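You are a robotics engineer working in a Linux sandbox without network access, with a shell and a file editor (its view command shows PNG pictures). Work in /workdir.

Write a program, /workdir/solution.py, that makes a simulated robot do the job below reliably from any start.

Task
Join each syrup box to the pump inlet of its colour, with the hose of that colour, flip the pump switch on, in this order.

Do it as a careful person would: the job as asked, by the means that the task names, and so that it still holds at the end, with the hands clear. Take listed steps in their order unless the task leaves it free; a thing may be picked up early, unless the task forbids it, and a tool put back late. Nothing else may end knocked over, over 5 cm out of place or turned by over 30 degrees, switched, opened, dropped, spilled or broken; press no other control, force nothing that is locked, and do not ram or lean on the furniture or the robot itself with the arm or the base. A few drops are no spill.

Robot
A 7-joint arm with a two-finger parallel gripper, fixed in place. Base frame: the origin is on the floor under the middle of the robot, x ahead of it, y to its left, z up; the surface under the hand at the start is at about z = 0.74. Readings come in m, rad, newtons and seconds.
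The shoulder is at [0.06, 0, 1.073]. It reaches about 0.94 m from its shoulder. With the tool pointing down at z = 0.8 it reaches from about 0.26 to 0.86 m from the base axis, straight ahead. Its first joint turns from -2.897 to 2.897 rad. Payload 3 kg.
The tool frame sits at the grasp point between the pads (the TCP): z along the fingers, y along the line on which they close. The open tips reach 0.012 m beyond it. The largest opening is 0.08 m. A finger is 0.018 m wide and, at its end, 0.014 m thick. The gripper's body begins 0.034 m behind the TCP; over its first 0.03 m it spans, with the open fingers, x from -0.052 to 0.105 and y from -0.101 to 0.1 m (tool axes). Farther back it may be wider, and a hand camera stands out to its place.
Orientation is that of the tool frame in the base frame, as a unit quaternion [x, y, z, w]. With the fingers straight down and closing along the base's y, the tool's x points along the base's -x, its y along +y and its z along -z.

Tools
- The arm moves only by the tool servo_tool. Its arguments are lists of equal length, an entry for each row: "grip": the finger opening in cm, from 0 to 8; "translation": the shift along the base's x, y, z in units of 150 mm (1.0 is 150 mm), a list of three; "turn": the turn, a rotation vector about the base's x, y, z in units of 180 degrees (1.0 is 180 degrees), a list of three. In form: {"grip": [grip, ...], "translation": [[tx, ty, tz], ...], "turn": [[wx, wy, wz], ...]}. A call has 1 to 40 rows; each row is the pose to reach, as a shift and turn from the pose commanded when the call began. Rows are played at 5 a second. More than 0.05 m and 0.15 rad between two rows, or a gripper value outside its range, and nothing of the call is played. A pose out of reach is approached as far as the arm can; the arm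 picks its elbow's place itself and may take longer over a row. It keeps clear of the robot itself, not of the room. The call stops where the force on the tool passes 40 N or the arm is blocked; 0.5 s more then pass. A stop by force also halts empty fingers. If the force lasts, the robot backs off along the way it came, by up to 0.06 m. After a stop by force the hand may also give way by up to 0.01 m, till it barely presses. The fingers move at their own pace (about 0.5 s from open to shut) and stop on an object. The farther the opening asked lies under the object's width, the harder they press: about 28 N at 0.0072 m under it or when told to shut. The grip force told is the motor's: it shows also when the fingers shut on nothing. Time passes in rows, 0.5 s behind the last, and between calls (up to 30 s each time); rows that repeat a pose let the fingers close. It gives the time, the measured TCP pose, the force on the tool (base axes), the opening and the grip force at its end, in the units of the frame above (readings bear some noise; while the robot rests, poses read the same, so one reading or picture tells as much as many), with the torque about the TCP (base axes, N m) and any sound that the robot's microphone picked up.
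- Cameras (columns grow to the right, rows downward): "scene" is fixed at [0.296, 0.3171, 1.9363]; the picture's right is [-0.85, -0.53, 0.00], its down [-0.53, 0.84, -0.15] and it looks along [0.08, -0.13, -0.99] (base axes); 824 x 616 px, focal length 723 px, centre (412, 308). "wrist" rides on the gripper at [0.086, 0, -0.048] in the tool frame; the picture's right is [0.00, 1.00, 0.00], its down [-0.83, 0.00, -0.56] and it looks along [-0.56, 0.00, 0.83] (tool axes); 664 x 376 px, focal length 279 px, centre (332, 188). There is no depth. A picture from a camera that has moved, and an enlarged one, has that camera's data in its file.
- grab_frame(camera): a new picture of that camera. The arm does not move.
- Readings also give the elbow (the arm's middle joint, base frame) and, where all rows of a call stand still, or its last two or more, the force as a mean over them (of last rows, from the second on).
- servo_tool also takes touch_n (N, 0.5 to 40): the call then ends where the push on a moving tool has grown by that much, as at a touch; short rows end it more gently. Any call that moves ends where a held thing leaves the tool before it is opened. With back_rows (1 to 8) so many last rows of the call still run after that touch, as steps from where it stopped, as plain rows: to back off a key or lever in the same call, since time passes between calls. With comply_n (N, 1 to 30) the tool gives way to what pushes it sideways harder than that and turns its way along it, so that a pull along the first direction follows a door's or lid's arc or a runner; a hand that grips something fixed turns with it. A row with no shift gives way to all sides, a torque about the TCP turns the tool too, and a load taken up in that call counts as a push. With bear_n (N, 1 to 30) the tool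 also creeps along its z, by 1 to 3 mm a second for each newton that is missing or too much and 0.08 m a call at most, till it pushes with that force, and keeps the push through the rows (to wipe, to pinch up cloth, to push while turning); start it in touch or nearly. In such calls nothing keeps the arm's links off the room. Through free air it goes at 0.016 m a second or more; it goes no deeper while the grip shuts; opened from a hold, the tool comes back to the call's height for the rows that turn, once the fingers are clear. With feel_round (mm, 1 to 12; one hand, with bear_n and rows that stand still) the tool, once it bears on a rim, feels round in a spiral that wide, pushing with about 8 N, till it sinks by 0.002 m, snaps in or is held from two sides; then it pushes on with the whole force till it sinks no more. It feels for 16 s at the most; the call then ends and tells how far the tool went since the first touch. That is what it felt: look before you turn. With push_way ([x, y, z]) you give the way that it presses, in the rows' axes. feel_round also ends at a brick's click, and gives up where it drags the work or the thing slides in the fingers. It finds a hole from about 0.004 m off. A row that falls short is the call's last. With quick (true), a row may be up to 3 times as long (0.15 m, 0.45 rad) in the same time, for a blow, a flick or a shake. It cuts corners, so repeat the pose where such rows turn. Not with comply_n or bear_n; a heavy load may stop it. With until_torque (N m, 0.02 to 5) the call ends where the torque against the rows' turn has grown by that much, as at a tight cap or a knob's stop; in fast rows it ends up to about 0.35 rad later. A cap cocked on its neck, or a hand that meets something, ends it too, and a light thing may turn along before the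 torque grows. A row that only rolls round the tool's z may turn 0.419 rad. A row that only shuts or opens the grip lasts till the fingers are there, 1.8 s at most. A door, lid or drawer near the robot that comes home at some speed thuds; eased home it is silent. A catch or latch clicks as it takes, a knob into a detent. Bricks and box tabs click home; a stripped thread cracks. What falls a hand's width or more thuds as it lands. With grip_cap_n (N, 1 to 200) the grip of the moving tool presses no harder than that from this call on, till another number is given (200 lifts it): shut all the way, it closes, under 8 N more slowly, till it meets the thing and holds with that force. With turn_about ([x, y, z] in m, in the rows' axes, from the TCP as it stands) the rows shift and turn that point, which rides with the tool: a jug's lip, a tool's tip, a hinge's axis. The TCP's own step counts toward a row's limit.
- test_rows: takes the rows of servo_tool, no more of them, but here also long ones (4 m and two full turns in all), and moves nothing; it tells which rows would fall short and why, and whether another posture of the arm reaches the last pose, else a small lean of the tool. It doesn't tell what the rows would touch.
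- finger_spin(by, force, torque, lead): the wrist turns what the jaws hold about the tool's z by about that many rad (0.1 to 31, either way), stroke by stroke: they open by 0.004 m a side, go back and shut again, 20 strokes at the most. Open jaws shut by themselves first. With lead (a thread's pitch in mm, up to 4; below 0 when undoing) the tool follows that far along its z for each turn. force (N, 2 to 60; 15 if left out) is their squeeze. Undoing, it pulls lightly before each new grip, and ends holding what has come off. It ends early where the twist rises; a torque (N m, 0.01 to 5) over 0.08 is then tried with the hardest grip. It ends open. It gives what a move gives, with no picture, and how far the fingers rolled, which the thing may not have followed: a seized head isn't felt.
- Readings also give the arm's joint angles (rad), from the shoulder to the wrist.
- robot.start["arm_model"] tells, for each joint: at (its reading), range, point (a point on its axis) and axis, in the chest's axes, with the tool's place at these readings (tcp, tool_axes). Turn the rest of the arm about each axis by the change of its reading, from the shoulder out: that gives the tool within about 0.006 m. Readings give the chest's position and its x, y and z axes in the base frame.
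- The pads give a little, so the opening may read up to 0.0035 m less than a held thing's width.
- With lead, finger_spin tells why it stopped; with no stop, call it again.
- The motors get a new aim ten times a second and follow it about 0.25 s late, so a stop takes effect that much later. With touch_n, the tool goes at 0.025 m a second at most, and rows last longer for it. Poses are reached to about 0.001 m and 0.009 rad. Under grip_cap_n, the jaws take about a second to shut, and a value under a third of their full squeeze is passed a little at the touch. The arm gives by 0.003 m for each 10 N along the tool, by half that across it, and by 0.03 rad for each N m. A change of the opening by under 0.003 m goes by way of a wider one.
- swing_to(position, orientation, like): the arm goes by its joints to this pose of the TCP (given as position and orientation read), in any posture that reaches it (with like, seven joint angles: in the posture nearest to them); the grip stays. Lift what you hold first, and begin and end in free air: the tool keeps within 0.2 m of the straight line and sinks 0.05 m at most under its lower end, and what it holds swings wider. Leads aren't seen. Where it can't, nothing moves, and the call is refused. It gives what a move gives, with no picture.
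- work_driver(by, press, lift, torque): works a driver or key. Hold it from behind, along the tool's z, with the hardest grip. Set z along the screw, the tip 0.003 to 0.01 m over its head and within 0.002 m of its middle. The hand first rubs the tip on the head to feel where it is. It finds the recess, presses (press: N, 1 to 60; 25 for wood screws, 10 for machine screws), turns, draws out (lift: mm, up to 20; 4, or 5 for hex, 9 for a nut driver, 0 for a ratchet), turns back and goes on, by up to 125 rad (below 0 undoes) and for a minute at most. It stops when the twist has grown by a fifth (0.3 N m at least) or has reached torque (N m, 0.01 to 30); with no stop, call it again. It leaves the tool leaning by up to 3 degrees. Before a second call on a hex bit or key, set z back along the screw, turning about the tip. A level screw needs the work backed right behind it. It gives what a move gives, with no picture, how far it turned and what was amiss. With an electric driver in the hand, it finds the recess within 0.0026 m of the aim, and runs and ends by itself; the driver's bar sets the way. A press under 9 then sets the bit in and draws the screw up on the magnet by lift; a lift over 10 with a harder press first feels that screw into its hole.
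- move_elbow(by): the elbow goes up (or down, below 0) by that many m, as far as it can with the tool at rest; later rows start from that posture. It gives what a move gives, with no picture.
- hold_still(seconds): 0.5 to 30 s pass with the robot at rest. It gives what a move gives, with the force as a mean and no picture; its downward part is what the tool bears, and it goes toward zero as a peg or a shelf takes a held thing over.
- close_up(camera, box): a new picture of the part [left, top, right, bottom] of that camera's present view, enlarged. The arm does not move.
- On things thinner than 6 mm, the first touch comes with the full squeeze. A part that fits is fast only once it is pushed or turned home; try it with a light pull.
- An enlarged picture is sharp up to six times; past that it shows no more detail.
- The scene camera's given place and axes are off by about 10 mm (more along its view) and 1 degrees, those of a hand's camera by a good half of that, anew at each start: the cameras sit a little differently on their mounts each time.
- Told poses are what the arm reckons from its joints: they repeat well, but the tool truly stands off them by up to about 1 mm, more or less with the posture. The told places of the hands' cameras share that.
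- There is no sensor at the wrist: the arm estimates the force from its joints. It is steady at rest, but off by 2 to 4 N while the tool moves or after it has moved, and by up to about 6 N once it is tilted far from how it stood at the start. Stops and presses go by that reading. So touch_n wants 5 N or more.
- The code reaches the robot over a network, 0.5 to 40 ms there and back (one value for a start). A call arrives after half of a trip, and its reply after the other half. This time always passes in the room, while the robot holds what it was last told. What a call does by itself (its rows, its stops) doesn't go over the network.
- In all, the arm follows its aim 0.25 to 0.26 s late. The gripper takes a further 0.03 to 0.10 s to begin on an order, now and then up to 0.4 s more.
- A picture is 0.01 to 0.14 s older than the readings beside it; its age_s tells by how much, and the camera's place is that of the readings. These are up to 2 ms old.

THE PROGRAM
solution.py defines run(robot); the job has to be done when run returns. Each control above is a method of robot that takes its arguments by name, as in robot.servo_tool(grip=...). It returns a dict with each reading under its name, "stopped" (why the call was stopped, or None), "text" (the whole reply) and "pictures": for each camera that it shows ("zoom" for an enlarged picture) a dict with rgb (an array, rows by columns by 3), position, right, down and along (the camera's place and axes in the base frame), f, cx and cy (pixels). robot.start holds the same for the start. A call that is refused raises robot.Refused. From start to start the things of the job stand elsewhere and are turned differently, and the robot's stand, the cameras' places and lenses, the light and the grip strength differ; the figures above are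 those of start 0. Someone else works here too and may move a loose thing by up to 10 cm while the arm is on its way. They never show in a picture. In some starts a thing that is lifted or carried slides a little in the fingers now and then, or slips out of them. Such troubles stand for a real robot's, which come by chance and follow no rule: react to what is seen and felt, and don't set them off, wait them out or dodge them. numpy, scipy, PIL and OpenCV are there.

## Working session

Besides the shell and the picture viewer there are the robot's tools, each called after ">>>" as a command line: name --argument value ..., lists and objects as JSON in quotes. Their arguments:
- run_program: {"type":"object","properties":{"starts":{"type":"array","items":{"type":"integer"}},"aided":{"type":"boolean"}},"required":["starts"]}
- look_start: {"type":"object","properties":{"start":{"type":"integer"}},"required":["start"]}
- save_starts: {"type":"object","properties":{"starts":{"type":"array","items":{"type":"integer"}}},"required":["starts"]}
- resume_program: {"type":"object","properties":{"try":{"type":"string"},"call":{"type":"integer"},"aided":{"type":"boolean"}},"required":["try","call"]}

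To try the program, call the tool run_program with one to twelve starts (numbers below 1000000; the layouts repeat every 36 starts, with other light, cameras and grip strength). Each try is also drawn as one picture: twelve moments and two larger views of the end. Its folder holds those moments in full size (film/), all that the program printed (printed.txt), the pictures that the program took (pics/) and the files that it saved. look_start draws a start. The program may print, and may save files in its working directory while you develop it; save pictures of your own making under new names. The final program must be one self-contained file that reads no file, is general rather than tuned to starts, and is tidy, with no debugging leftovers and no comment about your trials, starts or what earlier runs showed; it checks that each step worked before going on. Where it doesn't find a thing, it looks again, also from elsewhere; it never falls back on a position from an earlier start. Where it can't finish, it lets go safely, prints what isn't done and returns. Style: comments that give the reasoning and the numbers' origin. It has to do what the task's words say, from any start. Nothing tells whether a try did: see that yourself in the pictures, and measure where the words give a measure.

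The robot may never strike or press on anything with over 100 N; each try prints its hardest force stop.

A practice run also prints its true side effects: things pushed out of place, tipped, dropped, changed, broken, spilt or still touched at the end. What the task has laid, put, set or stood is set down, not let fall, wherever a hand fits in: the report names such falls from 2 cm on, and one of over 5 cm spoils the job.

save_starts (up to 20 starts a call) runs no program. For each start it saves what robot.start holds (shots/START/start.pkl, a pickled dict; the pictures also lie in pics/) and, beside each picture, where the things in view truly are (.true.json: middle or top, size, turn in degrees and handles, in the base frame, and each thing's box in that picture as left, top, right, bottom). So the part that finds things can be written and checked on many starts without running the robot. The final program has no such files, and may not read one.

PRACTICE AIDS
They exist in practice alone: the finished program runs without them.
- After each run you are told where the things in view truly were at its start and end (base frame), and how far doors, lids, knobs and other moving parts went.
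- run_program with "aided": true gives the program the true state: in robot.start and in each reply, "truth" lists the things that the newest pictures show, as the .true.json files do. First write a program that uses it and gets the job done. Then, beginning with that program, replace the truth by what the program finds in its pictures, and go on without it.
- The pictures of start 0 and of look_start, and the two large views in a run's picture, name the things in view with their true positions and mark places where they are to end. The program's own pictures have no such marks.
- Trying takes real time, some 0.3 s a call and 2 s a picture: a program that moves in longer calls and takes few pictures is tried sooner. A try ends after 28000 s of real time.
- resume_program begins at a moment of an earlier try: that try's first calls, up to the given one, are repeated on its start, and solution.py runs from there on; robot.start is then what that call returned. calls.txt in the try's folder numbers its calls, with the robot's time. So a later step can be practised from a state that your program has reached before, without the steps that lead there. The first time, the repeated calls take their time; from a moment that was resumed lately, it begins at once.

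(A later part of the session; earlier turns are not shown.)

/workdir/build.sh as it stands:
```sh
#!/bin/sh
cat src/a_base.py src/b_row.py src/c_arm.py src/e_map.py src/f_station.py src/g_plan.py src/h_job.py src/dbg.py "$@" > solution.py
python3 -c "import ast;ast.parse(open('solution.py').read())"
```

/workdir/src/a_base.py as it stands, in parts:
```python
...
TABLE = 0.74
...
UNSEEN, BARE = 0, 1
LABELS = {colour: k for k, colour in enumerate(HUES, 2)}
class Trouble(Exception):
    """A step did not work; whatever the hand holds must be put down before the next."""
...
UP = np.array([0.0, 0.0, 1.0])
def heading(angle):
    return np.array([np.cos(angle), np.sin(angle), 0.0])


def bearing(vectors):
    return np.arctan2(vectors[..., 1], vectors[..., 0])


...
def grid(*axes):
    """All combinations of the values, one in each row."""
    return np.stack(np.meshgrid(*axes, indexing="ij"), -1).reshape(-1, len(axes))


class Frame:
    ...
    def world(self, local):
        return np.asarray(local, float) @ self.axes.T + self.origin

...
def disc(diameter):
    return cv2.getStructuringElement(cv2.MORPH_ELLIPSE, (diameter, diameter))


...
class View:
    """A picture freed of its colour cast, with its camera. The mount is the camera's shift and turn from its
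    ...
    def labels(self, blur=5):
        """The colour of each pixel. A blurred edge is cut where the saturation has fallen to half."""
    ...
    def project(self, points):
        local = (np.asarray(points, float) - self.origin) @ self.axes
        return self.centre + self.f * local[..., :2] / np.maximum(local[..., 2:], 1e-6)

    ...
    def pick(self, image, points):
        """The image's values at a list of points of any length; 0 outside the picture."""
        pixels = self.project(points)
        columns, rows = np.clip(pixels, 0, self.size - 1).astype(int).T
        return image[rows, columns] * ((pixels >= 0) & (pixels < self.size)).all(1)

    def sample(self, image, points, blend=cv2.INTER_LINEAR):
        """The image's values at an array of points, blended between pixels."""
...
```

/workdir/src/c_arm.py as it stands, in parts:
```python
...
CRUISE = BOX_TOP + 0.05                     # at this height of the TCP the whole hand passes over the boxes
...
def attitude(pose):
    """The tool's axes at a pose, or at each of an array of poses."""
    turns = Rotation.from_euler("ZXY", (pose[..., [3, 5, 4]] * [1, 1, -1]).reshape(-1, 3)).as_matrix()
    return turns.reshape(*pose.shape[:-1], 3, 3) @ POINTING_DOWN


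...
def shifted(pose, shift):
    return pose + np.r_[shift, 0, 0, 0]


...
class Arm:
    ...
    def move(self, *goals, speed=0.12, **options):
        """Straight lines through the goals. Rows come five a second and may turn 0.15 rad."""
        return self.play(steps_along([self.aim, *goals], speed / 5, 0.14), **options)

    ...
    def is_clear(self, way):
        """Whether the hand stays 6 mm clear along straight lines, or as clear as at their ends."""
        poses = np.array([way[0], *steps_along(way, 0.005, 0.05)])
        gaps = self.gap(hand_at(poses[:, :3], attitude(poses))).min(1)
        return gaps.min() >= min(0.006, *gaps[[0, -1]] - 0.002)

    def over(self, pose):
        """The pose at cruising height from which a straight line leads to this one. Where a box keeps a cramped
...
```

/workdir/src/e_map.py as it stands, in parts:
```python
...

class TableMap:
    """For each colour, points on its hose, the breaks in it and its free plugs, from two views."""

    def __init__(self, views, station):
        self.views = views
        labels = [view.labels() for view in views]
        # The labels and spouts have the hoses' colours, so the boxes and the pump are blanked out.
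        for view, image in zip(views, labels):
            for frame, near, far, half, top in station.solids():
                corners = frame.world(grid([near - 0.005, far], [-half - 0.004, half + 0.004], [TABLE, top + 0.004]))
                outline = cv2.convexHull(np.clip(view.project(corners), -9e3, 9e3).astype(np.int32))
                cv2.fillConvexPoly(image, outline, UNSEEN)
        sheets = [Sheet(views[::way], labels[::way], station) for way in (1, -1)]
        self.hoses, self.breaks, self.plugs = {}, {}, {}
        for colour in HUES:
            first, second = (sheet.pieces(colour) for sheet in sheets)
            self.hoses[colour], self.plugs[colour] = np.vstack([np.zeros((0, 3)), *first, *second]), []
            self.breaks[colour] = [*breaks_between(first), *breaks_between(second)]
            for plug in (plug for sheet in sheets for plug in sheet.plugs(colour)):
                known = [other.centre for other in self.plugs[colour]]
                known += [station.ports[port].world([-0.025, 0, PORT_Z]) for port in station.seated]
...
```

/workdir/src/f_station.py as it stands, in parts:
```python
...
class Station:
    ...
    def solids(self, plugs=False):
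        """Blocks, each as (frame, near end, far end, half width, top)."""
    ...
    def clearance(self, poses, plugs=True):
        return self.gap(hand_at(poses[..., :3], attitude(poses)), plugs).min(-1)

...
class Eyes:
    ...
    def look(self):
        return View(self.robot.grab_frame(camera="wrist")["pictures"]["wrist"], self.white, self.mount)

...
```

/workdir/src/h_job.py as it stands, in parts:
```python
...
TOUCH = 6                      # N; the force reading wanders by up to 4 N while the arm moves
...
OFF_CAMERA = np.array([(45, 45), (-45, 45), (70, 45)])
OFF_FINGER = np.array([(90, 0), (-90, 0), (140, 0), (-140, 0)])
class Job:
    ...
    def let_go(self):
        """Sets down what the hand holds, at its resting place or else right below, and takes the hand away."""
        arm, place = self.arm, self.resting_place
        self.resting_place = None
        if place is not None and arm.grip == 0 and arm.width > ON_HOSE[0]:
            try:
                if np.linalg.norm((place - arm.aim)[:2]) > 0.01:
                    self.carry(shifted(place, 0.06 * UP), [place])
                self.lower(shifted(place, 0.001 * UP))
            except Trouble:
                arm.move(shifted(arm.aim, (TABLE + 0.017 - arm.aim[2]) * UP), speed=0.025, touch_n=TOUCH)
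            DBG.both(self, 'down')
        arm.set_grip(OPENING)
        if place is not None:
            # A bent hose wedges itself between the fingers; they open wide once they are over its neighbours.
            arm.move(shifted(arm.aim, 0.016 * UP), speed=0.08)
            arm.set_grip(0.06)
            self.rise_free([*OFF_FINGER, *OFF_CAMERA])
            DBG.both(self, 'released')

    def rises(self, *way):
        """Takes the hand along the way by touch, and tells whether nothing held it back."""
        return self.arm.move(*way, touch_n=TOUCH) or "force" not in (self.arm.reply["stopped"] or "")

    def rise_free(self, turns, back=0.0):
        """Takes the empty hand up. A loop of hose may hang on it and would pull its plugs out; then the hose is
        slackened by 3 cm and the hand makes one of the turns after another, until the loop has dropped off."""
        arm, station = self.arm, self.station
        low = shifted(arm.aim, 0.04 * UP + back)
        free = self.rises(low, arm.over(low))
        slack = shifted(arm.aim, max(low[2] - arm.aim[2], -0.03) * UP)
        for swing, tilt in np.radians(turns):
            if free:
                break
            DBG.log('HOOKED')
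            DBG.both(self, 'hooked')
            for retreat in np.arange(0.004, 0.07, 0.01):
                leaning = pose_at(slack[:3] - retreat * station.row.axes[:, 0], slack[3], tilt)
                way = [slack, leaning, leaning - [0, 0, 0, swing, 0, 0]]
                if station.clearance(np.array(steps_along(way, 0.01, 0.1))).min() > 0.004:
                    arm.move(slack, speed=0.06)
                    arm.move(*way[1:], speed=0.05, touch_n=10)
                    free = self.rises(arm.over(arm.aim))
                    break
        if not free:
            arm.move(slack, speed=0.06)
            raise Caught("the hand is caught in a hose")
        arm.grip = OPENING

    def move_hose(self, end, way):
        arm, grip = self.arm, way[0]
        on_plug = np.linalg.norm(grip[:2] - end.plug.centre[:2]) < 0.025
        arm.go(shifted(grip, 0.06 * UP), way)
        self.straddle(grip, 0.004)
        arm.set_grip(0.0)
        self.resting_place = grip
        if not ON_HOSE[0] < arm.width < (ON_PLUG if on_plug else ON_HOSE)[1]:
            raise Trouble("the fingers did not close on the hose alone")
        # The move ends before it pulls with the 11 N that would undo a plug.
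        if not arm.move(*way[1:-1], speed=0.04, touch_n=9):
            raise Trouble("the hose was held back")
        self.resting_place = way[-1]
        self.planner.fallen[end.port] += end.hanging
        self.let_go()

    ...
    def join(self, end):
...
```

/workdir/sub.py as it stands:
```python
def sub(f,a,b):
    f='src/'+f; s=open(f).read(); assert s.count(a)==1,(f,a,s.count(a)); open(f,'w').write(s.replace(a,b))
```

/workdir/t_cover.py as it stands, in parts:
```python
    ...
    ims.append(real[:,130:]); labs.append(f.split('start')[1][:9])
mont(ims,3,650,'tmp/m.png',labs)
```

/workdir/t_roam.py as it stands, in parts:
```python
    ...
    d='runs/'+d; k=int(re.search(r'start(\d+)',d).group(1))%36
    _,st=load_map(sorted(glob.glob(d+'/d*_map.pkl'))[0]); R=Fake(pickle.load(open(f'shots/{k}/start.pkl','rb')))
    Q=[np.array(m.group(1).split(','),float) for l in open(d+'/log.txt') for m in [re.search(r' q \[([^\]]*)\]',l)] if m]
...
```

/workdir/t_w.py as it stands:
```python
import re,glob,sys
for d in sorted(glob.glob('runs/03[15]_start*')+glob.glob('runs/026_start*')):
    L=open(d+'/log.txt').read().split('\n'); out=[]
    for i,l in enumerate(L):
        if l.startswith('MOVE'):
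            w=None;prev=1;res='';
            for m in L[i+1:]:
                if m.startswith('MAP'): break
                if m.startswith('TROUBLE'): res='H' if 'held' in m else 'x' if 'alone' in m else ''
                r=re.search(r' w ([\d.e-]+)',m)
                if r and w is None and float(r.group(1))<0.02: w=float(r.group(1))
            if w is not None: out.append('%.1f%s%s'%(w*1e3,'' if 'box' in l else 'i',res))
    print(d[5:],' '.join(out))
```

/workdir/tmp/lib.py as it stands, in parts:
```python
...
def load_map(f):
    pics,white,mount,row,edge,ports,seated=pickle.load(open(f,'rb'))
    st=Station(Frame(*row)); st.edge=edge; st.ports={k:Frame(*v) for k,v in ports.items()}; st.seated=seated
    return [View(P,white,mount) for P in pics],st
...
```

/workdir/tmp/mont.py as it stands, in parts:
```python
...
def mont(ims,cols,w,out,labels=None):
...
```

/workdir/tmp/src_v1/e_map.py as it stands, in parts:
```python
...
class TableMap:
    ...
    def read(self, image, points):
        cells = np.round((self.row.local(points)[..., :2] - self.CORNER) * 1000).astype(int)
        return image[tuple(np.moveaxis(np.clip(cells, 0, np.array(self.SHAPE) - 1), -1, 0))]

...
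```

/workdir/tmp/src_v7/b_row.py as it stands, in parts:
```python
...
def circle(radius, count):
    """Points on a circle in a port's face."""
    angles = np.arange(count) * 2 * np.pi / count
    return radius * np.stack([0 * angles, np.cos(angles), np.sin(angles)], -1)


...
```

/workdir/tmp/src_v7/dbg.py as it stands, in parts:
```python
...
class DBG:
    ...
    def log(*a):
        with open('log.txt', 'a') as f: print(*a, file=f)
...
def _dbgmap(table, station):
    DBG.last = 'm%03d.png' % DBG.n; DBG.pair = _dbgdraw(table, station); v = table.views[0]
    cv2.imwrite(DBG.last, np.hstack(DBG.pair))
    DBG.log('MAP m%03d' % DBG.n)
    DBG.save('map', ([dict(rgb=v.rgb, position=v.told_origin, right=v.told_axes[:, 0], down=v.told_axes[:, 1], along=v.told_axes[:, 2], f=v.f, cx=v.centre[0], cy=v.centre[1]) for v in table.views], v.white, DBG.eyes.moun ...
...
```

```bash
cd /workdir && cat lib.py; cat mont.py; python3 t_w.py 2>&1 | tail -30
```

```text
import pickle,json,glob,time,sys,os
from mont import mont
exec(''.join(open(f).read() for f in sorted(glob.glob('/workdir/src/[a-z]_*.py'))+['/workdir/src/dbg.py']))
np.set_printoptions(precision=3,suppress=True,linewidth=220)
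DBG.log=staticmethod(print)
def load_map(f):
    pics,white,mount,row,edge,ports,seated=pickle.load(open(f,'rb'))
    st=Station(Frame(*row)); st.edge=edge; st.ports={k:Frame(*v) for k,v in ports.items()}; st.seated=seated
    return [View(P,white,mount) for P in pics],st
def load_pic(f,white=None,mount=None):
    P=json.load(open(f.replace('.png','.json'))); P['rgb']=cv2.imread(f)[...,::-1].copy()
    return View(P,white,mount)
import sys,cv2,numpy as np
def mont(ims,cols,w,out,labels=None):
    t=[]
    for i,im in enumerate(ims):
        if isinstance(im,str): im=cv2.imread(im)
        h=int(im.shape[0]*w/im.shape[1])
        im=cv2.resize(im,(w,h),interpolation=cv2.INTER_AREA if w<im.shape[1] else cv2.INTER_CUBIC)
        if labels: cv2.putText(im,str(labels[i]),(4,16),0,0.55,(255,255,0),2)
        t.append(im)
    H=max(a.shape[0] for a in t)
    t=[np.pad(a,((0,H-a.shape[0]),(0,0),(0,0))) for a in t]
    while len(t)%cols: t.append(np.zeros_like(t[0]))
    cv2.imwrite(out,np.vstack([np.hstack(t[i:i+cols]) for i in range(0,len(t),cols)]))
if __name__=='__main__':
    import os
    f=sys.argv[4:]
    mont(f,int(sys.argv[2]),int(sys.argv[3]),sys.argv[1],[os.path.basename(x)[:14] for x in f])
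026_start102 7.7i 4.3i 4.6i 14.4i 4.8i 5.3 14.6 5.3 5.3
026_start141 4.9i 5.0i 5.0i 5.0i 5.0i 5.0 5.0 14.9 14.9 0.0x 4.9 5.0 5.2 5.0 7.6 14.9i 14.8i
026_start47 5.3i 4.9i 5.3i 5.3i 4.9i 4.9 4.9 4.9 5.3H 4.9 4.9
026_start51 5.2i 5.2i 5.2i 5.2i 5.0i 5.0i 5.2i 5.2 5.6H 5.6 5.0 5.2 5.2 5.2 5.2i
026_start54 5.0i 14.8i 4.9i 14.6ix 5.2i 5.0i 5.0 5.0 5.0 5.0 9.7x 9.2H 9.4 14.8
026_start75 
031_start111 
031_start43 4.8i 4.8i 4.8i 5.2i 5.2 9.6x 5.2 4.8 4.8 14.8 4.8 4.8
031_start45 5.2i 5.2i 4.8i 5.2i 5.2 5.6H 5.6 5.6 15.2 5.2 5.2 5.6 14.8
031_start50 4.7i 5.0i 4.7i 4.7i 5.0 4.7 5.0 5.4H 5.4H 5.4 5.4 5.0 5.0
031_start56 5.4i 5.4i 5.0i 5.4i 5.0i 5.8H 5.0 5.4 5.4H 5.4H 5.4 14.8
031_start58 5.2i 5.2i 5.2i 5.2i 0.0x 5.2 5.2 5.2 5.8 5.2
031_start65 4.9i 5.3i 5.1i 5.4i 4.6i 4.9i 5.1 5.1 5.3 5.1 9.2 5.3
031_start72 5.1i 5.1i 4.8i 4.8i 5.1 4.8 4.8 4.8 4.5 5.1 4.8 4.8 5.4
035_start147 4.9i 5.0i 4.8i 5.0i 4.7i 4.8i 5.8 5.0H 7.4 5.0 5.0
035_start48 7.3i 4.8i 5.0i 9.8x 8.1 14.6 5.0 5.3 5.3 4.8 4.8 5.0
035_start49 5.0i 14.7i 4.8i 5.0i 4.8H 5.3 14.9 5.0 5.0 5.0 5.3 5.0
035_start52 5.1i 5.1i 5.1i 5.7 7.8 7.8 5.4 5.4 5.1 5.1
035_start53 5.0i 5.0i 5.0i 4.7i 5.0i 7.3i 5.5 5.5H 5.3 5.0 5.0 5.0 9.0 4.8 5.0 5.5 5.0 5.0 5.0
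035_start55 4.8i 5.0i 5.0i 5.0i 5.6 14.6 14.8 0.0x 5.4 4.8 5.4 14.8 5.2 7.6
035_start57 5.0i 5.0i 4.6i 4.6i 5.0i 5.0i 4.6i 5.0i 5.0 5.0 4.6 6.3H 5.0 5.3H 5.3H 5.3H 5.3H 5.3H 8.6 7.3H 5.3i 5.0i 5.0i 4.6 4.6 5.0 5.0 5.0 4.6 4.6 7.3i 5.0 5.0 5.0 5.0i 5.0 5.0 7.3i 5.0i 14.9i 4.6 5.0i 4.6i 5.0 7.3 5.0 14.5i 7.6i
035_start81 5.1i 5.1i 5.1i 5.1i 5.9 5.1 5.5 5.1 5.1 5.1
```

```bash
cd /workdir && cat > t_fing.py <<'EOF'
from lib import *
import re
def lens_of(d):
    f=sorted(glob.glob(d+'/d*_map.pkl'))[0]; n=int(f[-11:-8])
    pics,white,mount,*_=pickle.load(open(f,'rb'))
    L=open(d+'/log.txt').read().split('\n'); i=L.index('MAP m%03d'%n)
    l=next(l for l in L[i::-1] if l.startswith('  t'))
    a=re.findall(r'\[[^\]]*\]',l); pose=np.r_[eval(a[0]),np.radians(eval(a[1]))]
    return pics[1],white,mount,pose
FACE=lambda w: grid(np.linspace(-0.007,0.007,5),[-w/2-0.001,w/2+0.001],np.arange(-0.03,0.008,0.002))
if __name__=='__main__':
  out=[]
  for d in sorted(glob.glob('runs/03[15]_start*')+glob.glob('runs/026_start*')):
    fs=sorted(glob.glob(d+'/b*_released.jpg')+glob.glob(d+'/b*_hooked.jpg'))
    if not fs: continue
    P,white,mount,pose=lens_of(d)
    r=[]
    for f in fs:
        im=cv2.imread(f)[:,:664]
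        v=View(dict(P,rgb=im[...,::-1].copy()),white,mount)
        pts=FACE(0.06)@attitude(pose).T+pose[:3]
        lab=v.pick(v.labels(),pts); n=(lab>BARE).sum()
        r.append('%s%s:%d'%(f.split('/')[-1][1:4],'H'*('hooked' in f),n))
        for q in v.project(pts): cv2.circle(im,(int(q[0]),int(q[1])),0,(0,255,0),-1)
        out.append((n,d[5:]+f[-17:-9],im[150:,132:532]))
    print(d[5:],' '.join(r))
  out.sort(key=lambda o:-o[0])
  mont([o[2] for o in out[:30]],5,320,'tmp/m.png',['%d %s'%(o[0],o[1][9:]) for o in out[:30]])
EOF
python3 t_fing.py
```

```text
026_start102 011:0 018:16 025:13 028:3 035:8 046:4 053:12 060:4 067:10
026_start141 019:24 022:24 025:47 032:28 035:0 042:40 045:6 052:22 055:24 067:32 074:0 081:24 090:21 097:5 100:22 109:11 115:19 121:26 124:11
026_start47 011:7 018:8 025:18 032:16 035:10 052:1 059:0 066:8 073:0 080:12 087:8
026_start51 011:20 018:21 021:0 024:1 027:20 034:14 041:21 048:7 051:0 054:3 063:7 070:2 077:9 084:0 091:17
026_start54 011:19 018:0 025:14 032:4 035:19 038:27 054:5 061:9 068:0 071:19 078:0 081:1 084:18 087:0
031_start43 011:27 018:17 025:0 032:22 047:6 054:23 061:0 064:0 071:4 078:0 085:19 092:13
031_start45 011:7 018:7 025:0 032:3 043:0 050:6 053:0 056:8 059:2 066H:20 067H:21 068H:24 069H:26 073:8 080:7 083:0
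031_start50 015:0 022:2 029:0 032:1 041:0 052:0 059:0 066:0 069:0 072:0 075:1 082:1 089:0
031_start56 021:1 028:0 035:2 042:2 045:2 056:0 059:1 070:1 077:0 080:0 083:2 086:1
031_start58 015:17 022:25 029:3 032:10 039:28 042:42 049:0 056:1 063:0 074:20
031_start65 016:3 019:0 026:9 029:18 036:1 039:12 046:12 053:0 060:0 067:13 074:6 081:0
031_start72 011:6 014:11 025:7 032:14 043:15 055:10 060:11 067:22 078:3 089:7 096:13 099:8 102:6
035_start147 011:39 018:25 021:0 029:3 036:5 045:0 048:13 055:0 066:6 069:3 080:30 087:19
035_start48 015:0 022:18 029:2 036:13 043:2 053:0 060:2 067:0 070:4 073:13 081:18 088:17
035_start49 015:18 022:1 029:4 032:1 043:1 046:0 049:3 061:1 064:2 071:20 082:30 085:16 092:19
035_start52 015:10 022:9 029:14 036:1 041:7 044:0 053:3 064:6 071:10 078:10
035_start53 007:3 014:4 021:10 028:4 035:11 038:0 045:2 056:11 059H:7 060H:1 061:12 069:4 072:12 079:2 090:5 101:1 110:9 117:8 122H:12 123:3 126:2 137:0
035_start55 011:10 018:11 025:17 032:11 047:0 050:9 058:0 061:7 067:13 070:2 075:10 082:9 085:1 102H:10 103H:10 104:0 107:1
035_start57 007:22 014:30 017:29 024:9 028:39 035:3 042:3 045:46 056:0 063:13 070:0 079:0 082:29 089:0 092:0 095:0 098:1 101:0 105:24 108:0 113:37 120:45 125:21 132:25 135:28 142:26 145:28 150:25 153:22 164:25 170:25 175:30 178:28 181:27 185:27 188:1 195:25 198:27 201:28 206:1 209:30 216:31 221:0 226:0 229:33 232:28 237:1 240:26
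035_start81 011:11 018:23 025:0 032:22 039:0 042:0 049:23 056:0 067:13 074:9
```

View /workdir/tmp/m.png

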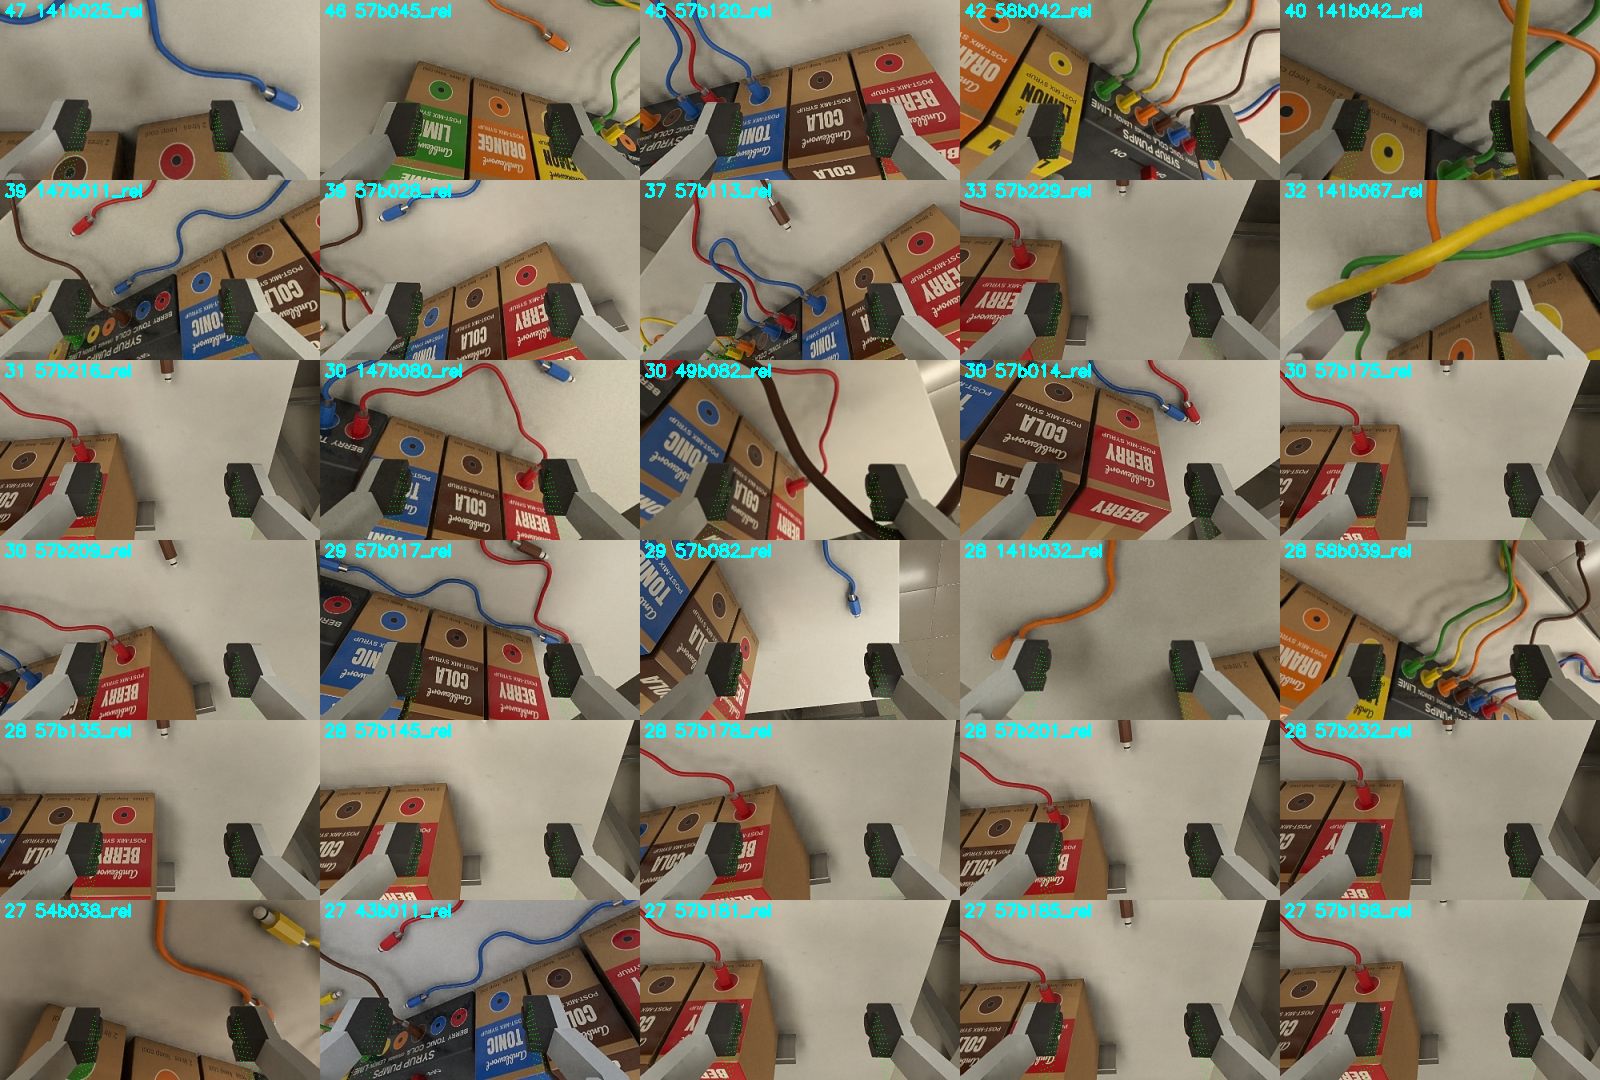

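```bash
cd /workdir && cat > t_fing2.py <<'EOF'
from t_fing import *
G=grid([0.009],np.arange(-0.075,0.075,0.00025),np.arange(0.015,-0.045,-0.00025)).reshape(600,240,3).transpose(1,0,2)
acc=[];names=[];ims=[]
for d in sorted(glob.glob('runs/03[15]_start*')):
    fs=sorted(glob.glob(d+'/b*_released.jpg')+glob.glob(d+'/b*_hooked.jpg'))
    if not fs: continue
    P,white,mount,pose=lens_of(d)
    for f in fs:
        im=cv2.imread(f)[:,:664]
        v=View(dict(P,rgb=im[...,::-1].copy()),white,mount)
        pts=G@attitude(pose).T+pose[:3]
        acc.append(v.sample(v.labels(),pts,cv2.INTER_NEAREST)>BARE); names.append(f); ims.append(v.sample(v.image,pts))
acc=np.array(acc); pickle.dump((acc,names),open('tmp/fing.pkl','wb'))
m=np.clip(acc.mean(0)*5,0,1); 
a=np.uint8(np.clip(np.median(ims[::3],0)[...,::-1]*220,0,255)); b=np.uint8(np.repeat(m[...,None],3,2)*255)
im=cv2.resize(np.vstack([a,b]),None,fx=2,fy=2)
for y in range(-70,71,10): cv2.line(im,((y+75)*8,0),((y+75)*8,960),(0,160,0),1); cv2.putText(im,str(y),((y+75)*8,12),0,0.4,(0,0,255))
for z in range(10,-45,-10):
    for o in (0,480): cv2.line(im,(0,o+(15-z)*8),(1200,o+(15-z)*8),(0,160,0),1); cv2.putText(im,str(z),(0,o+(15-z)*8),0,0.4,(0,0,255))
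cv2.imwrite('tmp/m.png',im)
EOF
python3 t_fing2.py
```

```text
(no output)
```

View /workdir/tmp/m.png

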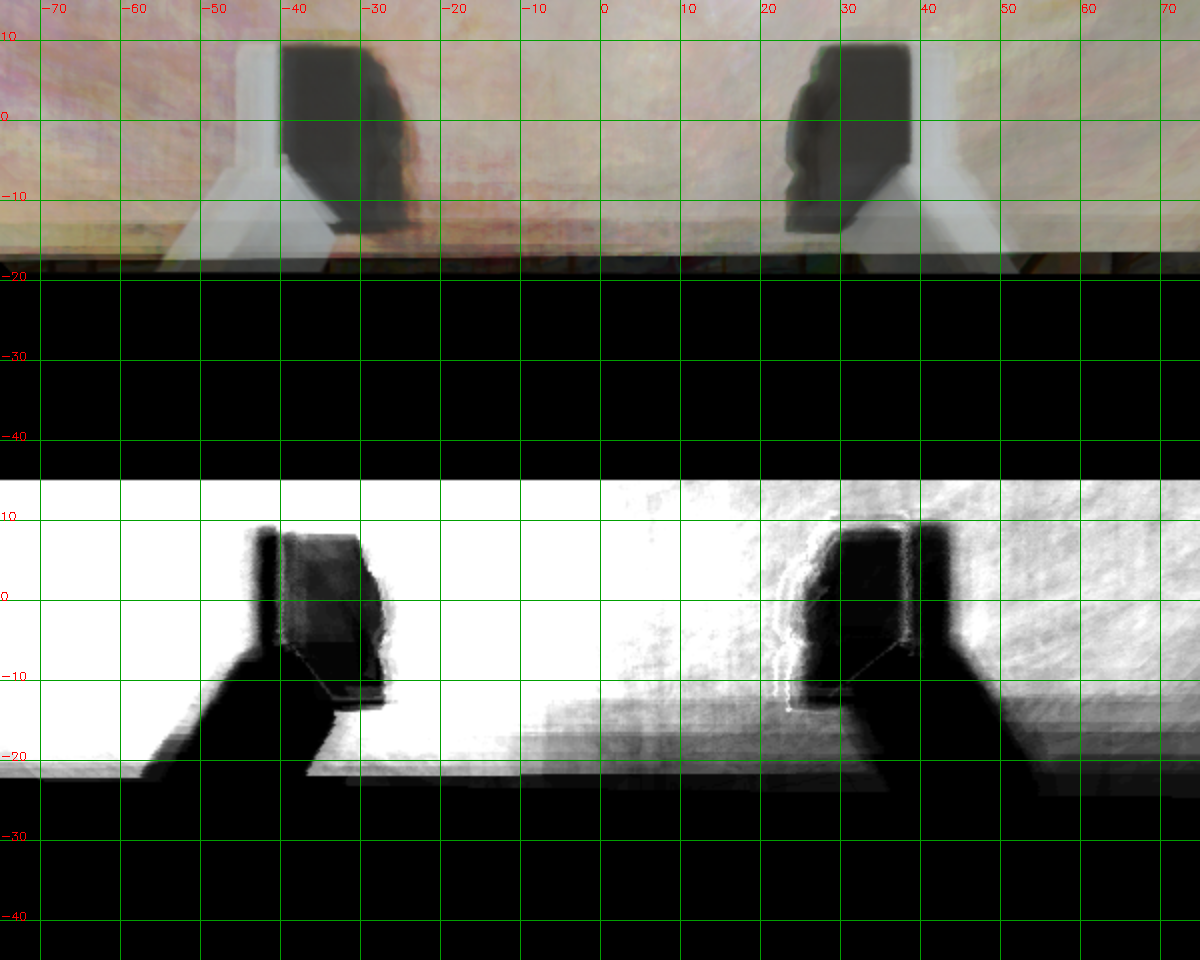

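```bash
cd /workdir && cat > t_fing3.py <<'EOF'
from t_fing import *
def releases(d):
    L=open(d+'/log.txt').read().split('\n'); out=[]; armed=False; lastmap=None; spread=False
    for i,l in enumerate(L):
        if l.startswith('MAP'): lastmap=int(l[5:8])
        if l.startswith('SPREAD'): spread=True
        if l.startswith('  t'):
            a=re.findall(r'\[[^\]]*\]',l); pose=np.r_[eval(a[0]),np.radians(eval(a[1]))]; w=float(re.search(r' w ([\d.e-]+)',l).group(1))
            if w<0.04: 
                armed=False
                if pose[2]<0.8 and not L[i-1].startswith('SPREAD'): spread=False
            elif pose[2]<0.82 and not spread: armed=True
            if armed and pose[2]>0.935:
                thud=False
                for m in L[i+1:]:
                    if m.startswith('MAP'): break
                    thud|='thud' in m
                out.append((pose,lastmap,thud)); armed=False
    return out
def measure(v,st):
    image=v.labels()
    for frame, near, far, half, top in st.solids(True):
        corners = frame.world(grid([near - 0.005, far], [-half - 0.004, half + 0.004], [TABLE, top + 0.004]))
        outline = cv2.convexHull(np.clip(v.project(corners), -9e3, 9e3).astype(np.int32))
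        cv2.fillConvexPoly(image, outline, UNSEEN)
    best=0
    for c in LABELS.values():
        thick=cv2.morphologyEx(np.uint8(image==c),cv2.MORPH_OPEN,disc(15))
        n,parts,s,_=cv2.connectedComponentsWithStats(thick)
        if n>1: best=max(best,np.hypot(s[1:,2],s[1:,3]).max())
    return best,image
out=[]
for d in sorted(glob.glob('runs/03[15]_start*')):
    fs=sorted(glob.glob(d+'/b*_released.jpg'))
    if not fs: continue
    P,white,mount,p0=lens_of(d); R=releases(d); r=[]
    o=(P['position']-p0[:3])@attitude(p0); ax=attitude(p0).T@np.array([P[k] for k in('right','down','along')]).T
    maps=sorted(int(f[-11:-8]) for f in glob.glob(d+'/d*_map.pkl'))
    for f in fs:
        n=int(f.split('/')[-1][1:4]); m=max(k for k in maps if k<n)
        c=[x for x in R if x[1]==m]
        if not c: r.append('%d:?'%n); continue
        pose,_,thud=c[0]; A=attitude(pose)@ax; im=cv2.imread(f)[:,:664]
        v=View(dict(P,rgb=im[...,::-1].copy(),position=pose[:3]+attitude(pose)@o,right=A[:,0],down=A[:,1],along=A[:,2]),white,mount)
        st=load_map(d+'/d%03d_map.pkl'%m)[1]
        b,image=measure(v,st); r.append('%d:%d%s'%(n,b,'T'*thud))
        im=im.copy(); im[image==UNSEEN]//=2
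        out.append((b+1000*thud,d[14:]+'b%d'%n+'T'*thud,im))
    print(d[5:],' '.join(r))
out.sort(key=lambda o:-o[0])
mont([o[2] for o in out[:20]],4,400,'tmp/m.png',['%d %s'%(o[0]%1000,o[1]) for o in out[:20]])
EOF
python3 t_fing3.py
```

```text
031_start43 11:48 18:51 25:32 32:53 47:0 54:30 61:0 64:59 71:53 78:40 85:31 92:17
031_start45 11:58 18:50 25:33 32:55 43:47 50:23 53:62 56:43 59:32 73:28 80:27 83:47
031_start50 15:62 22:39 29:32 32:62 41:61 52:56 59:30 66:0 69:0 72:447T 75:436T 82:39 89:30
031_start56 21:61 28:56 35:31 42:56 45:52 56:22 59:35 70:30 77:0 80:50 83:46 86:46
031_start58 15:56 22:51 29:27 32:56 39:35 42:28 49:46 56:60 63:40 74:0
031_start65 16:35 19:45 26:45 29:36 36:53 39:41 46:25 53:0 60:56 67:48 74:44 81:41
031_start72 11:42 14:45 25:33 32:56 43:57 55:38 60:56 67:? 78:52 89:37 96:53 99:28 102:79
035_start147 11:55 18:45 21:44 29:38 36:37 45:31 48:45 55:22 66:52 69:41 80:32 87:20
035_start48 15:44 22:51 29:33 36:33 43:58 53:43 60:36 67:36 70:42 73:33 81:35 88:30
035_start49 15:29 22:40 29:33 32:49 43:21 46:22 49:0 61:42 64:49 71:29 82:91T 85:39 92:0
035_start52 15:57 22:34 29:52 36:0 41:49 44:63 53:39 64:35 71:34 78:17
035_start53 7:43 14:57 21:61 28:35 35:50 38:36 45:17 56:0 61:41 69:288T 72:45 79:0 90:48 101:281T 110:0 117:54 123:0 126:51 137:44
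035_start55 11:56 18:53 25:48 32:61 47:59 50:36 58:29 61:34 67:0 70:21 75:29 82:32 85:49 104:26 107:55
035_start57 7:53 14:59 17:47 24:50 28:59 35:30 42:45 45:51 56:53 63:59 70:55 79:0 82:0 89:0 92:0 95:0 98:0 101:22 105:0 108:0 113:27 120:39 125:39 132:36 135:35 142:37 145:35 150:37 153:29 164:35 170:39 175:34 178:38 181:37 185:33 188:0 195:37 198:36 201:29 206:45 209:32 216:34 221:34 226:25 229:34 232:33 237:44 240:39
035_start81 11:53 18:55 25:33 32:56 39:59 42:57 49:0 56:34 67:31 74:18
```

View /workdir/tmp/m.png

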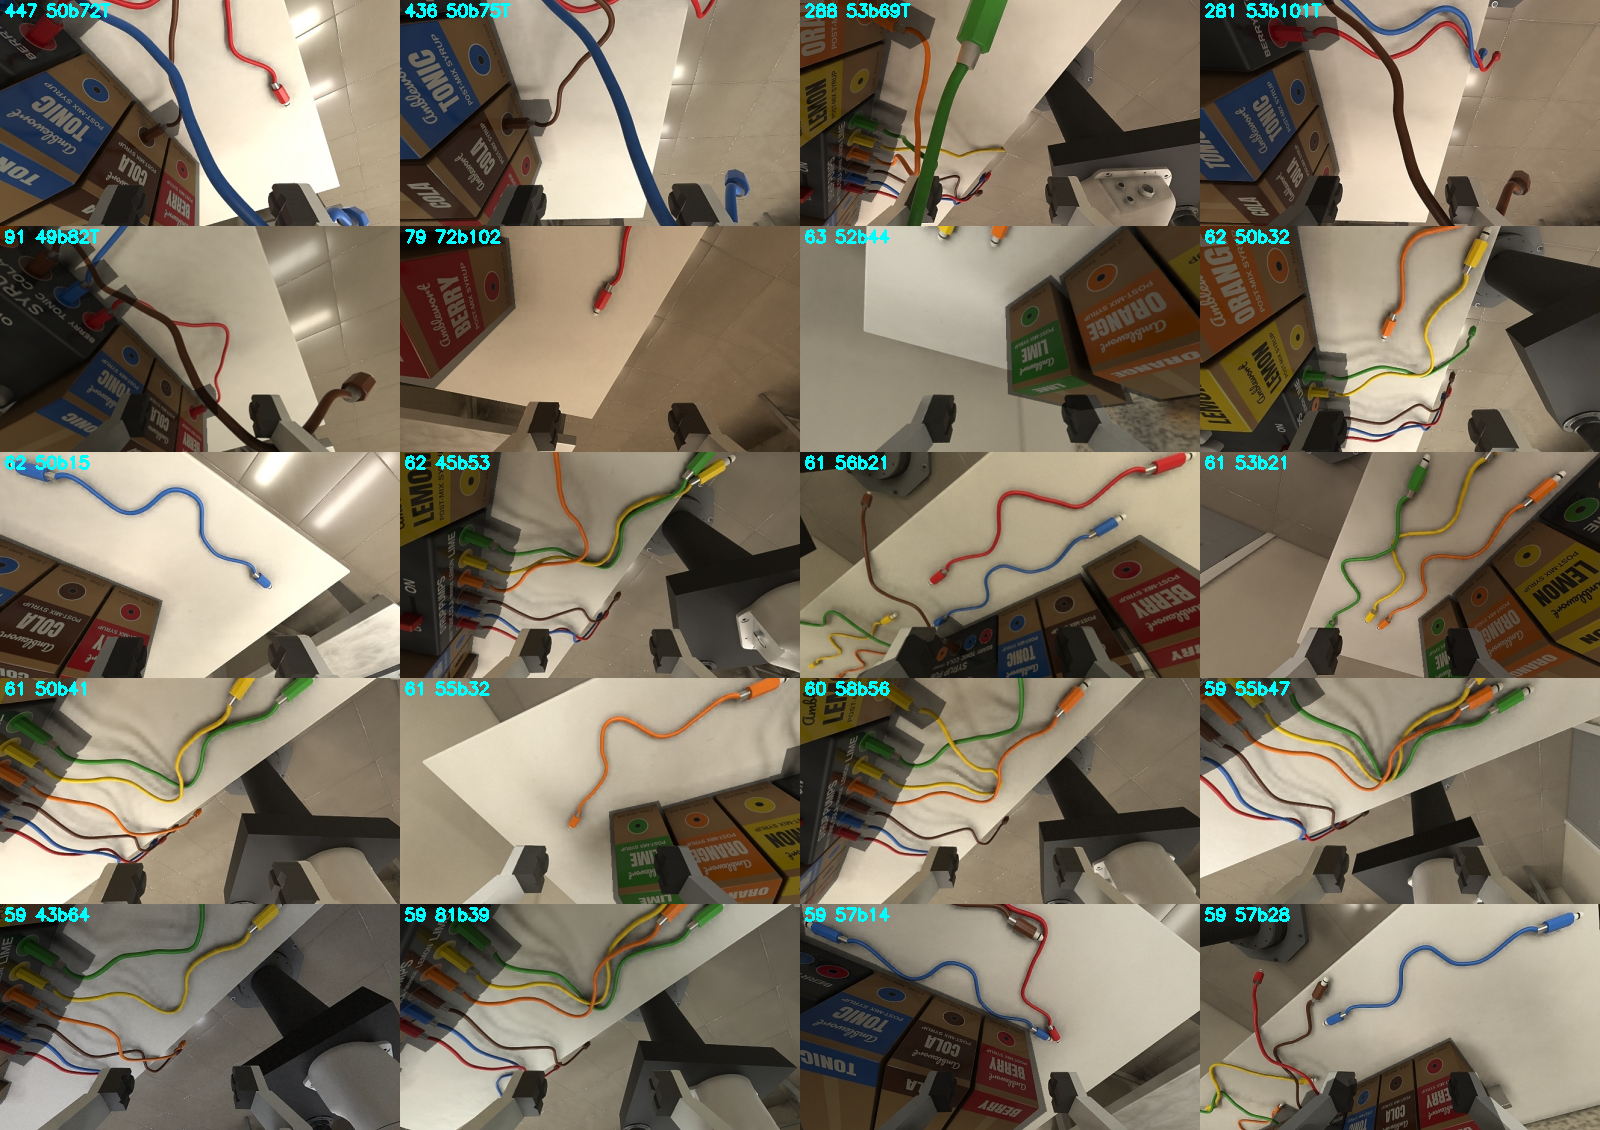

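```bash
cd /workdir && for d in runs/026_start{47,51,54} runs/031_start{45,50,56} runs/035_start{147,49,53,57}; do echo "== $d"; grep -B3 '^TROUBLE the hose was held' $d/log.txt | grep '^  t' | sed 's/ q \[[^]]*\]//' | cut -c1-190 | awk '{print}' | awk 'NR%3!=1' ; done 2>&1 | cut -c1-170
```

```text
== runs/026_start47
  t716.7 [0.1119, 0.5432, 0.8634] [102.9, 19.7, 8.3] F [1.5, -1.7, 0.1] w 0.0053   
  t721.2 [0.0865, 0.5465, 0.7797] [100.6, 1.7, 0.8] F [6.9, -1.7, 1.8] w 0.0057 stopped in row 12: the force on the tool changed by as much as was asked; t  
== runs/026_start51
  t489.5 [0.4155, 0.0035, 0.8684] [-82.4, 47.1, -4.8] F [1.6, 1.2, -2.7] w 0.0056   
  t493.9 [0.3988, -0.0202, 0.7888] [-81.5, 27.4, -0.2] F [2.2, 5.3, -1.8] w 0.0056 stopped in row 13: the force on the tool changed by as much as was asked; t  
== runs/026_start54
  t810.8 [0.3445, 0.3787, 0.8743] [104.5, 17.1, 16.5] F [0.1, -1.3, -0.4] w 0.0088   
  t816.8 [0.4003, 0.4716, 0.8544] [12.4, 14.1, 13.2] F [3.8, -6.3, -1.6] w 0.0074 stopped in row 19: the force on the tool changed by as much as was asked; t  
== runs/031_start45
  t525.6 [0.2799, 0.3895, 0.8864] [67.5, -25.3, 10.3] F [-1.9, -1.4, -3.1] w 0.0056   
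  t531.8 [0.391, 0.337, 0.8857] [161.5, -24.6, 10.5] F [-1.5, 4.1, -4.1] w 0.0056 stopped in row 20: the force on the tool changed by as much as was asked; t  
== runs/031_start50
  t727.3 [0.0617, 0.6512, 0.8613] [95.5, 18.4, 10.7] F [1.9, -2.7, -2.6] w 0.0054   
  t731.7 [0.043, 0.6553, 0.779] [93.7, 1.7, 0.8] F [3.1, -3.3, -1.1] w 0.0054 stopped in row 12: the force on the tool changed by as much as was asked; t  
  t781.6 [0.0696, 0.649, 0.8531] [100.3, 17.5, 8.4] F [1.4, -1.9, -1.7] w 0.005   
  t785.6 [0.0506, 0.6527, 0.7806] [98.5, 1.9, 1.0] F [3.3, -2.2, -0.8] w 0.005 stopped in row 11: the force on the tool changed by as much as was asked; t  
== runs/031_start56
  t550.9 [0.2392, 0.3524, 0.8842] [68.9, -25.0, 8.6] F [-1.4, -0.8, -0.4] w 0.0058   
  t553.9 [0.2738, 0.3179, 0.8838] [103.0, -24.8, 8.5] F [0.5, 7.7, -4.6] w 0.0058 stopped in row 8: the force on the tool changed by as much as was asked; th  
  t810.1 [0.0622, 0.5806, 0.8609] [94.5, 17.9, 10.9] F [5.7, -2.7, -3.5] w 0.0058   
  t814.5 [0.0427, 0.5845, 0.7778] [92.4, 1.5, 0.8] F [5.7, -2.3, -0.4] w 0.0058 stopped in row 12: the force on the tool changed by as much as was asked; t  
  t862.8 [0.0698, 0.579, 0.8531] [98.4, 17.1, 9.0] F [1.8, -1.3, -1.6] w 0.0054   
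  t866.9 [0.0487, 0.5832, 0.7759] [96.6, 1.0, 0.3] F [6.1, -3.8, 0.3] w 0.0054 stopped in row 11: the force on the tool changed by as much as was asked; t  
== runs/035_start147
  t748.0 [0.3454, 0.0389, 0.8138] [58.4, -7.9, -4.3] F [0.8, 0.9, -0.3] w 0.005   
  t749.2 [0.3452, 0.0393, 0.8127] [58.4, -7.5, -4.0] F [-0.7, 0.9, -0.7] w 0.005 stopped in row 2: the arm was blocked (arm near the robot's body); the comm  
== runs/035_start49
  t437.7 [0.4442, 0.0821, 0.7589] [59.8, 0.1, 0.1] F [-1.1, 1.7, 1.1] w 0.0048   
  t438.4 [0.4441, 0.082, 0.7585] [59.9, 0.1, 0.1] F [0.0, 1.2, 1.3] w 0.0048 stopped in row 1: the force on the tool changed by as much as was asked; th  
== runs/035_start53
  t593.8 [0.3663, -0.2865, 0.8899] [-45.2, -1.1, -28.0] F [-1.4, 1.8, -2.3] w 0.0054   
  t595.9 [0.3799, -0.2925, 0.9165] [-44.7, -1.5, -35.4] F [2.2, 1.1, -8.3] w 0.0054 stopped in row 6: the force on the tool changed by as much as was asked; th  
== runs/035_start57
  t844.9 [0.4421, 0.2559, 0.8738] [132.8, 20.6, 12.0] F [-1.1, -2.2, -1.5] w 0.0059   
  t848.7 [0.4628, 0.3196, 0.8732] [88.4, 20.4, 12.1] F [4.5, -4.5, -4.7] w 0.0059 stopped in row 11: the force on the tool changed by as much as was asked; t  
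  t975.0 [0.4508, 0.2476, 0.8783] [118.2, 17.1, 18.1] F [0.3, -2.3, -0.8] w 0.0053   
  t978.0 [0.4644, 0.2973, 0.8781] [83.7, 17.0, 17.7] F [3.4, -4.1, -4.1] w 0.0053 stopped in row 9: the force on the tool changed by as much as was asked; th  
  t1016.4 [0.4644, 0.2354, 0.8834] [144.1, 24.2, 10.6] F [-1.1, -1.4, -2.0] w 0.0053   
  t1019.4 [0.4724, 0.2842, 0.8835] [108.3, 23.8, 10.3] F [4.7, -4.3, -5.6] w 0.0053 stopped in row 9: the force on the tool changed by as much as was asked; th  
  t1059.2 [0.4818, 0.2268, 0.8896] [-173.8, 27.2, -6.6] F [-1.0, -1.9, -3.3] w 0.005   
  t1061.6 [0.4818, 0.259, 0.888] [158.6, 27.6, -6.5] F [2.6, -3.6, -5.3] w 0.005 stopped in row 6: the force on the tool changed by as much as was asked; th  
  t1101.5 [0.4491, 0.2305, 0.8763] [148.8, 22.4, 9.8] F [-0.7, -1.1, -0.8] w 0.0053   
  t1103.9 [0.4486, 0.2644, 0.875] [127.4, 22.4, 9.7] F [4.4, -2.8, -4.9] w 0.0053 stopped in row 6: the force on the tool changed by as much as was asked; th  
  t1144.0 [0.4912, 0.2199, 0.8926] [178.4, 28.5, 0.3] F [-0.7, -1.5, -3.4] w 0.0053   
  t1146.3 [0.489, 0.2504, 0.8915] [144.9, 28.6, 0.3] F [2.6, -3.6, -5.9] w 0.0053 stopped in row 6: the force on the tool changed by as much as was asked; th  
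  t1244.3 [0.4378, 0.2707, 0.8707] [121.6, 19.2, 12.9] F [0.1, 0.0, -1.6] w 0.0073   
  t1248.0 [0.463, 0.3316, 0.8699] [79.2, 19.2, 13.3] F [-0.6, -1.5, -2.4] w 0.0073 stopped in row 11: the force on the tool changed by as much as was asked; t pop 
```

```bash
cd /workdir && python3 - <<'EOF'
from sub import sub
sub('e_map.py','''class TableMap:
    """For each colour, points on its hose, the breaks in it and its free plugs, from two views."""

    def __init__(self, views, station):
        self.views = views
        labels = [view.labels() for view in views]
        # The labels and spouts have the hoses' colours, so the boxes and the pump are blanked out.
        for view, image in zip(views, labels):
            for frame, near, far, half, top in station.solids():
                corners = frame.world(grid([near - 0.005, far], [-half - 0.004, half + 0.004], [TABLE, top + 0.004]))
                outline = cv2.convexHull(np.clip(view.project(corners), -9e3, 9e3).astype(np.int32))
                cv2.fillConvexPoly(image, outline, UNSEEN)
''','''def hose_labels(view, station):
    """The colour of each pixel. The boxes and the pump bear the hoses' colours too, so they are blanked out."""
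    labels = view.labels()
    for frame, near, far, half, top in station.solids():
        corners = frame.world(grid([near - 0.005, far], [-half - 0.004, half + 0.004], [TABLE, top + 0.004]))
        cv2.fillConvexPoly(labels, cv2.convexHull(np.clip(view.project(corners), -9e3, 9e3).astype(np.int32)), UNSEEN)
    return labels


def shows_lifted_hose(view, station):
    """Whether a hose has come up with the hand. It then looks 15 to 40 pixels thick. From cruising height only
    the plugs on the table look as thick, and they are under 70 pixels long."""
    labels = hose_labels(view, station)
    for label in LABELS.values():
        thick, broad = (cv2.morphologyEx(np.uint8(labels == label), cv2.MORPH_OPEN, disc(size)) for size in (15, 41))
        sizes = cv2.connectedComponentsWithStats(thick - broad * thick)[2][1:]
        if (np.hypot(sizes[:, cv2.CC_STAT_WIDTH], sizes[:, cv2.CC_STAT_HEIGHT]) > 80).any():
            return True
    return False


class TableMap:
    """For each colour, points on its hose, the breaks in it and its free plugs, from two views."""

    def __init__(self, views, station):
        self.views = views
        labels = [hose_labels(view, station) for view in views]
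''')
sub('h_job.py','''            self.rise_free([*OFF_FINGER, *OFF_CAMERA])
''','''            self.rise_free([*OFF_FINGER, *OFF_CAMERA], look=True)
''')
sub('h_job.py','''    def rise_free(self, turns, back=0.0):
        """Takes the empty hand up. A loop of hose may hang on it and would pull its plugs out; then the hose is
        slackened by 3 cm and the hand makes one of the turns after another, until the loop has dropped off."""
        arm, station = self.arm, self.station
        low = shifted(arm.aim, 0.04 * UP + back)
        free = self.rises(low, arm.over(low))
        slack = shifted(arm.aim, max(low[2] - arm.aim[2], -0.03) * UP)
        for swing, tilt in np.radians(turns):
            if free:
                break
            DBG.log('HOOKED')
''','''    def rise_free(self, turns, back=0.0, look=False):
        """Takes the empty hand up. A loop of hose may hang on it and would pull its plugs out: a taut one is felt
        and is slackened by 3 cm, a slack one is seen and is taken down again. The hand then makes one of the turns
        after another, until the loop has dropped off."""
        arm, station = self.arm, self.station
        low = shifted(arm.aim, 0.04 * UP + back)
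        top = arm.over(low)
        free = self.rises(low, top)
        slack = low if free else shifted(arm.aim, max(low[2] - arm.aim[2], -0.03) * UP)
        for swing, tilt in np.radians(turns):
            if free:
                if not (look and arm.aim[2] > CRUISE - 0.01 and shows_lifted_hose(self.eyes.look(), station)):
                    break
                DBG.log('RIDING')
                arm.move(top)
            DBG.log('HOOKED')
''')
sub('h_job.py','''        # The move ends before it pulls with the 11 N that would undo a plug.
        if not arm.move(*way[1:-1], speed=0.04, touch_n=9):
            raise Trouble("the hose was held back")
        self.resting_place = way[-1]
''','''        # The move ends before it pulls with the 11 N that would undo a plug. Over 6.5 mm a second hose may be in
        # the fingers, and the way leaves no slack for that one. Long rows keep each part of the way in one call,
        # as the force counts anew from each.
        gently = dict(speed=0.1, touch_n=TOUCH if arm.width > 0.0065 and not on_plug else 8)
        if not arm.move(*way[1:3], **gently):
            raise Trouble("the hose was held down")
        place = way[-1].copy()
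        if not arm.move(*way[3:-1], **gently):
            DBG.log('GIVE')
            # What is gained is kept: the hose is given 2 cm and laid down there, turned as planned.
            place[:2] = (arm.aim[:3] + 0.02 * heading(bearing(end.root - arm.aim[:3])))[:2]
            above = shifted(place, 0.02 * UP)
            if self.station.clearance(place) < 0.005 or not (arm.is_clear([arm.aim, above])
                                                             and arm.move(above, **gently)):
                raise Trouble("the hose was held back")
        self.resting_place = place
''')
EOF
sed -i 's/\^SPREAD\\|\^HOOKED/^SPREAD\\|^GIVE\\|^RIDING\\|^HOOKED/' st.sh; grep -c GIVE st.sh
python3 - <<'EOF'
import re
s=open('/workdir/t_fing3.py').read()
s=s.replace("b,image=measure(v,st);","b,image=measure(v,st); b=100*shows_lifted_hose(v,st);").replace("r.append('%d:%d%s'%(n,b,'T'*thud))","r+=['%d:%d%s'%(n,b,'T'*thud)]*bool(b or thud)")
open('/workdir/t_fing4.py','w').write(s)
EOF
python3 t_fing4.py; ./ms.sh runs/035_start57 99 102 106 109 114 118 121 126 130 133 136 140
```

```text
1
031_start43 
031_start45 
031_start50 72:100T 75:100T
031_start56 
031_start58 
031_start65 
031_start72 67:?
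035_start147 
035_start48 
035_start49 82:100T
035_start52 
035_start53 69:100T 101:100T
035_start55 
035_start57 
035_start81 
```

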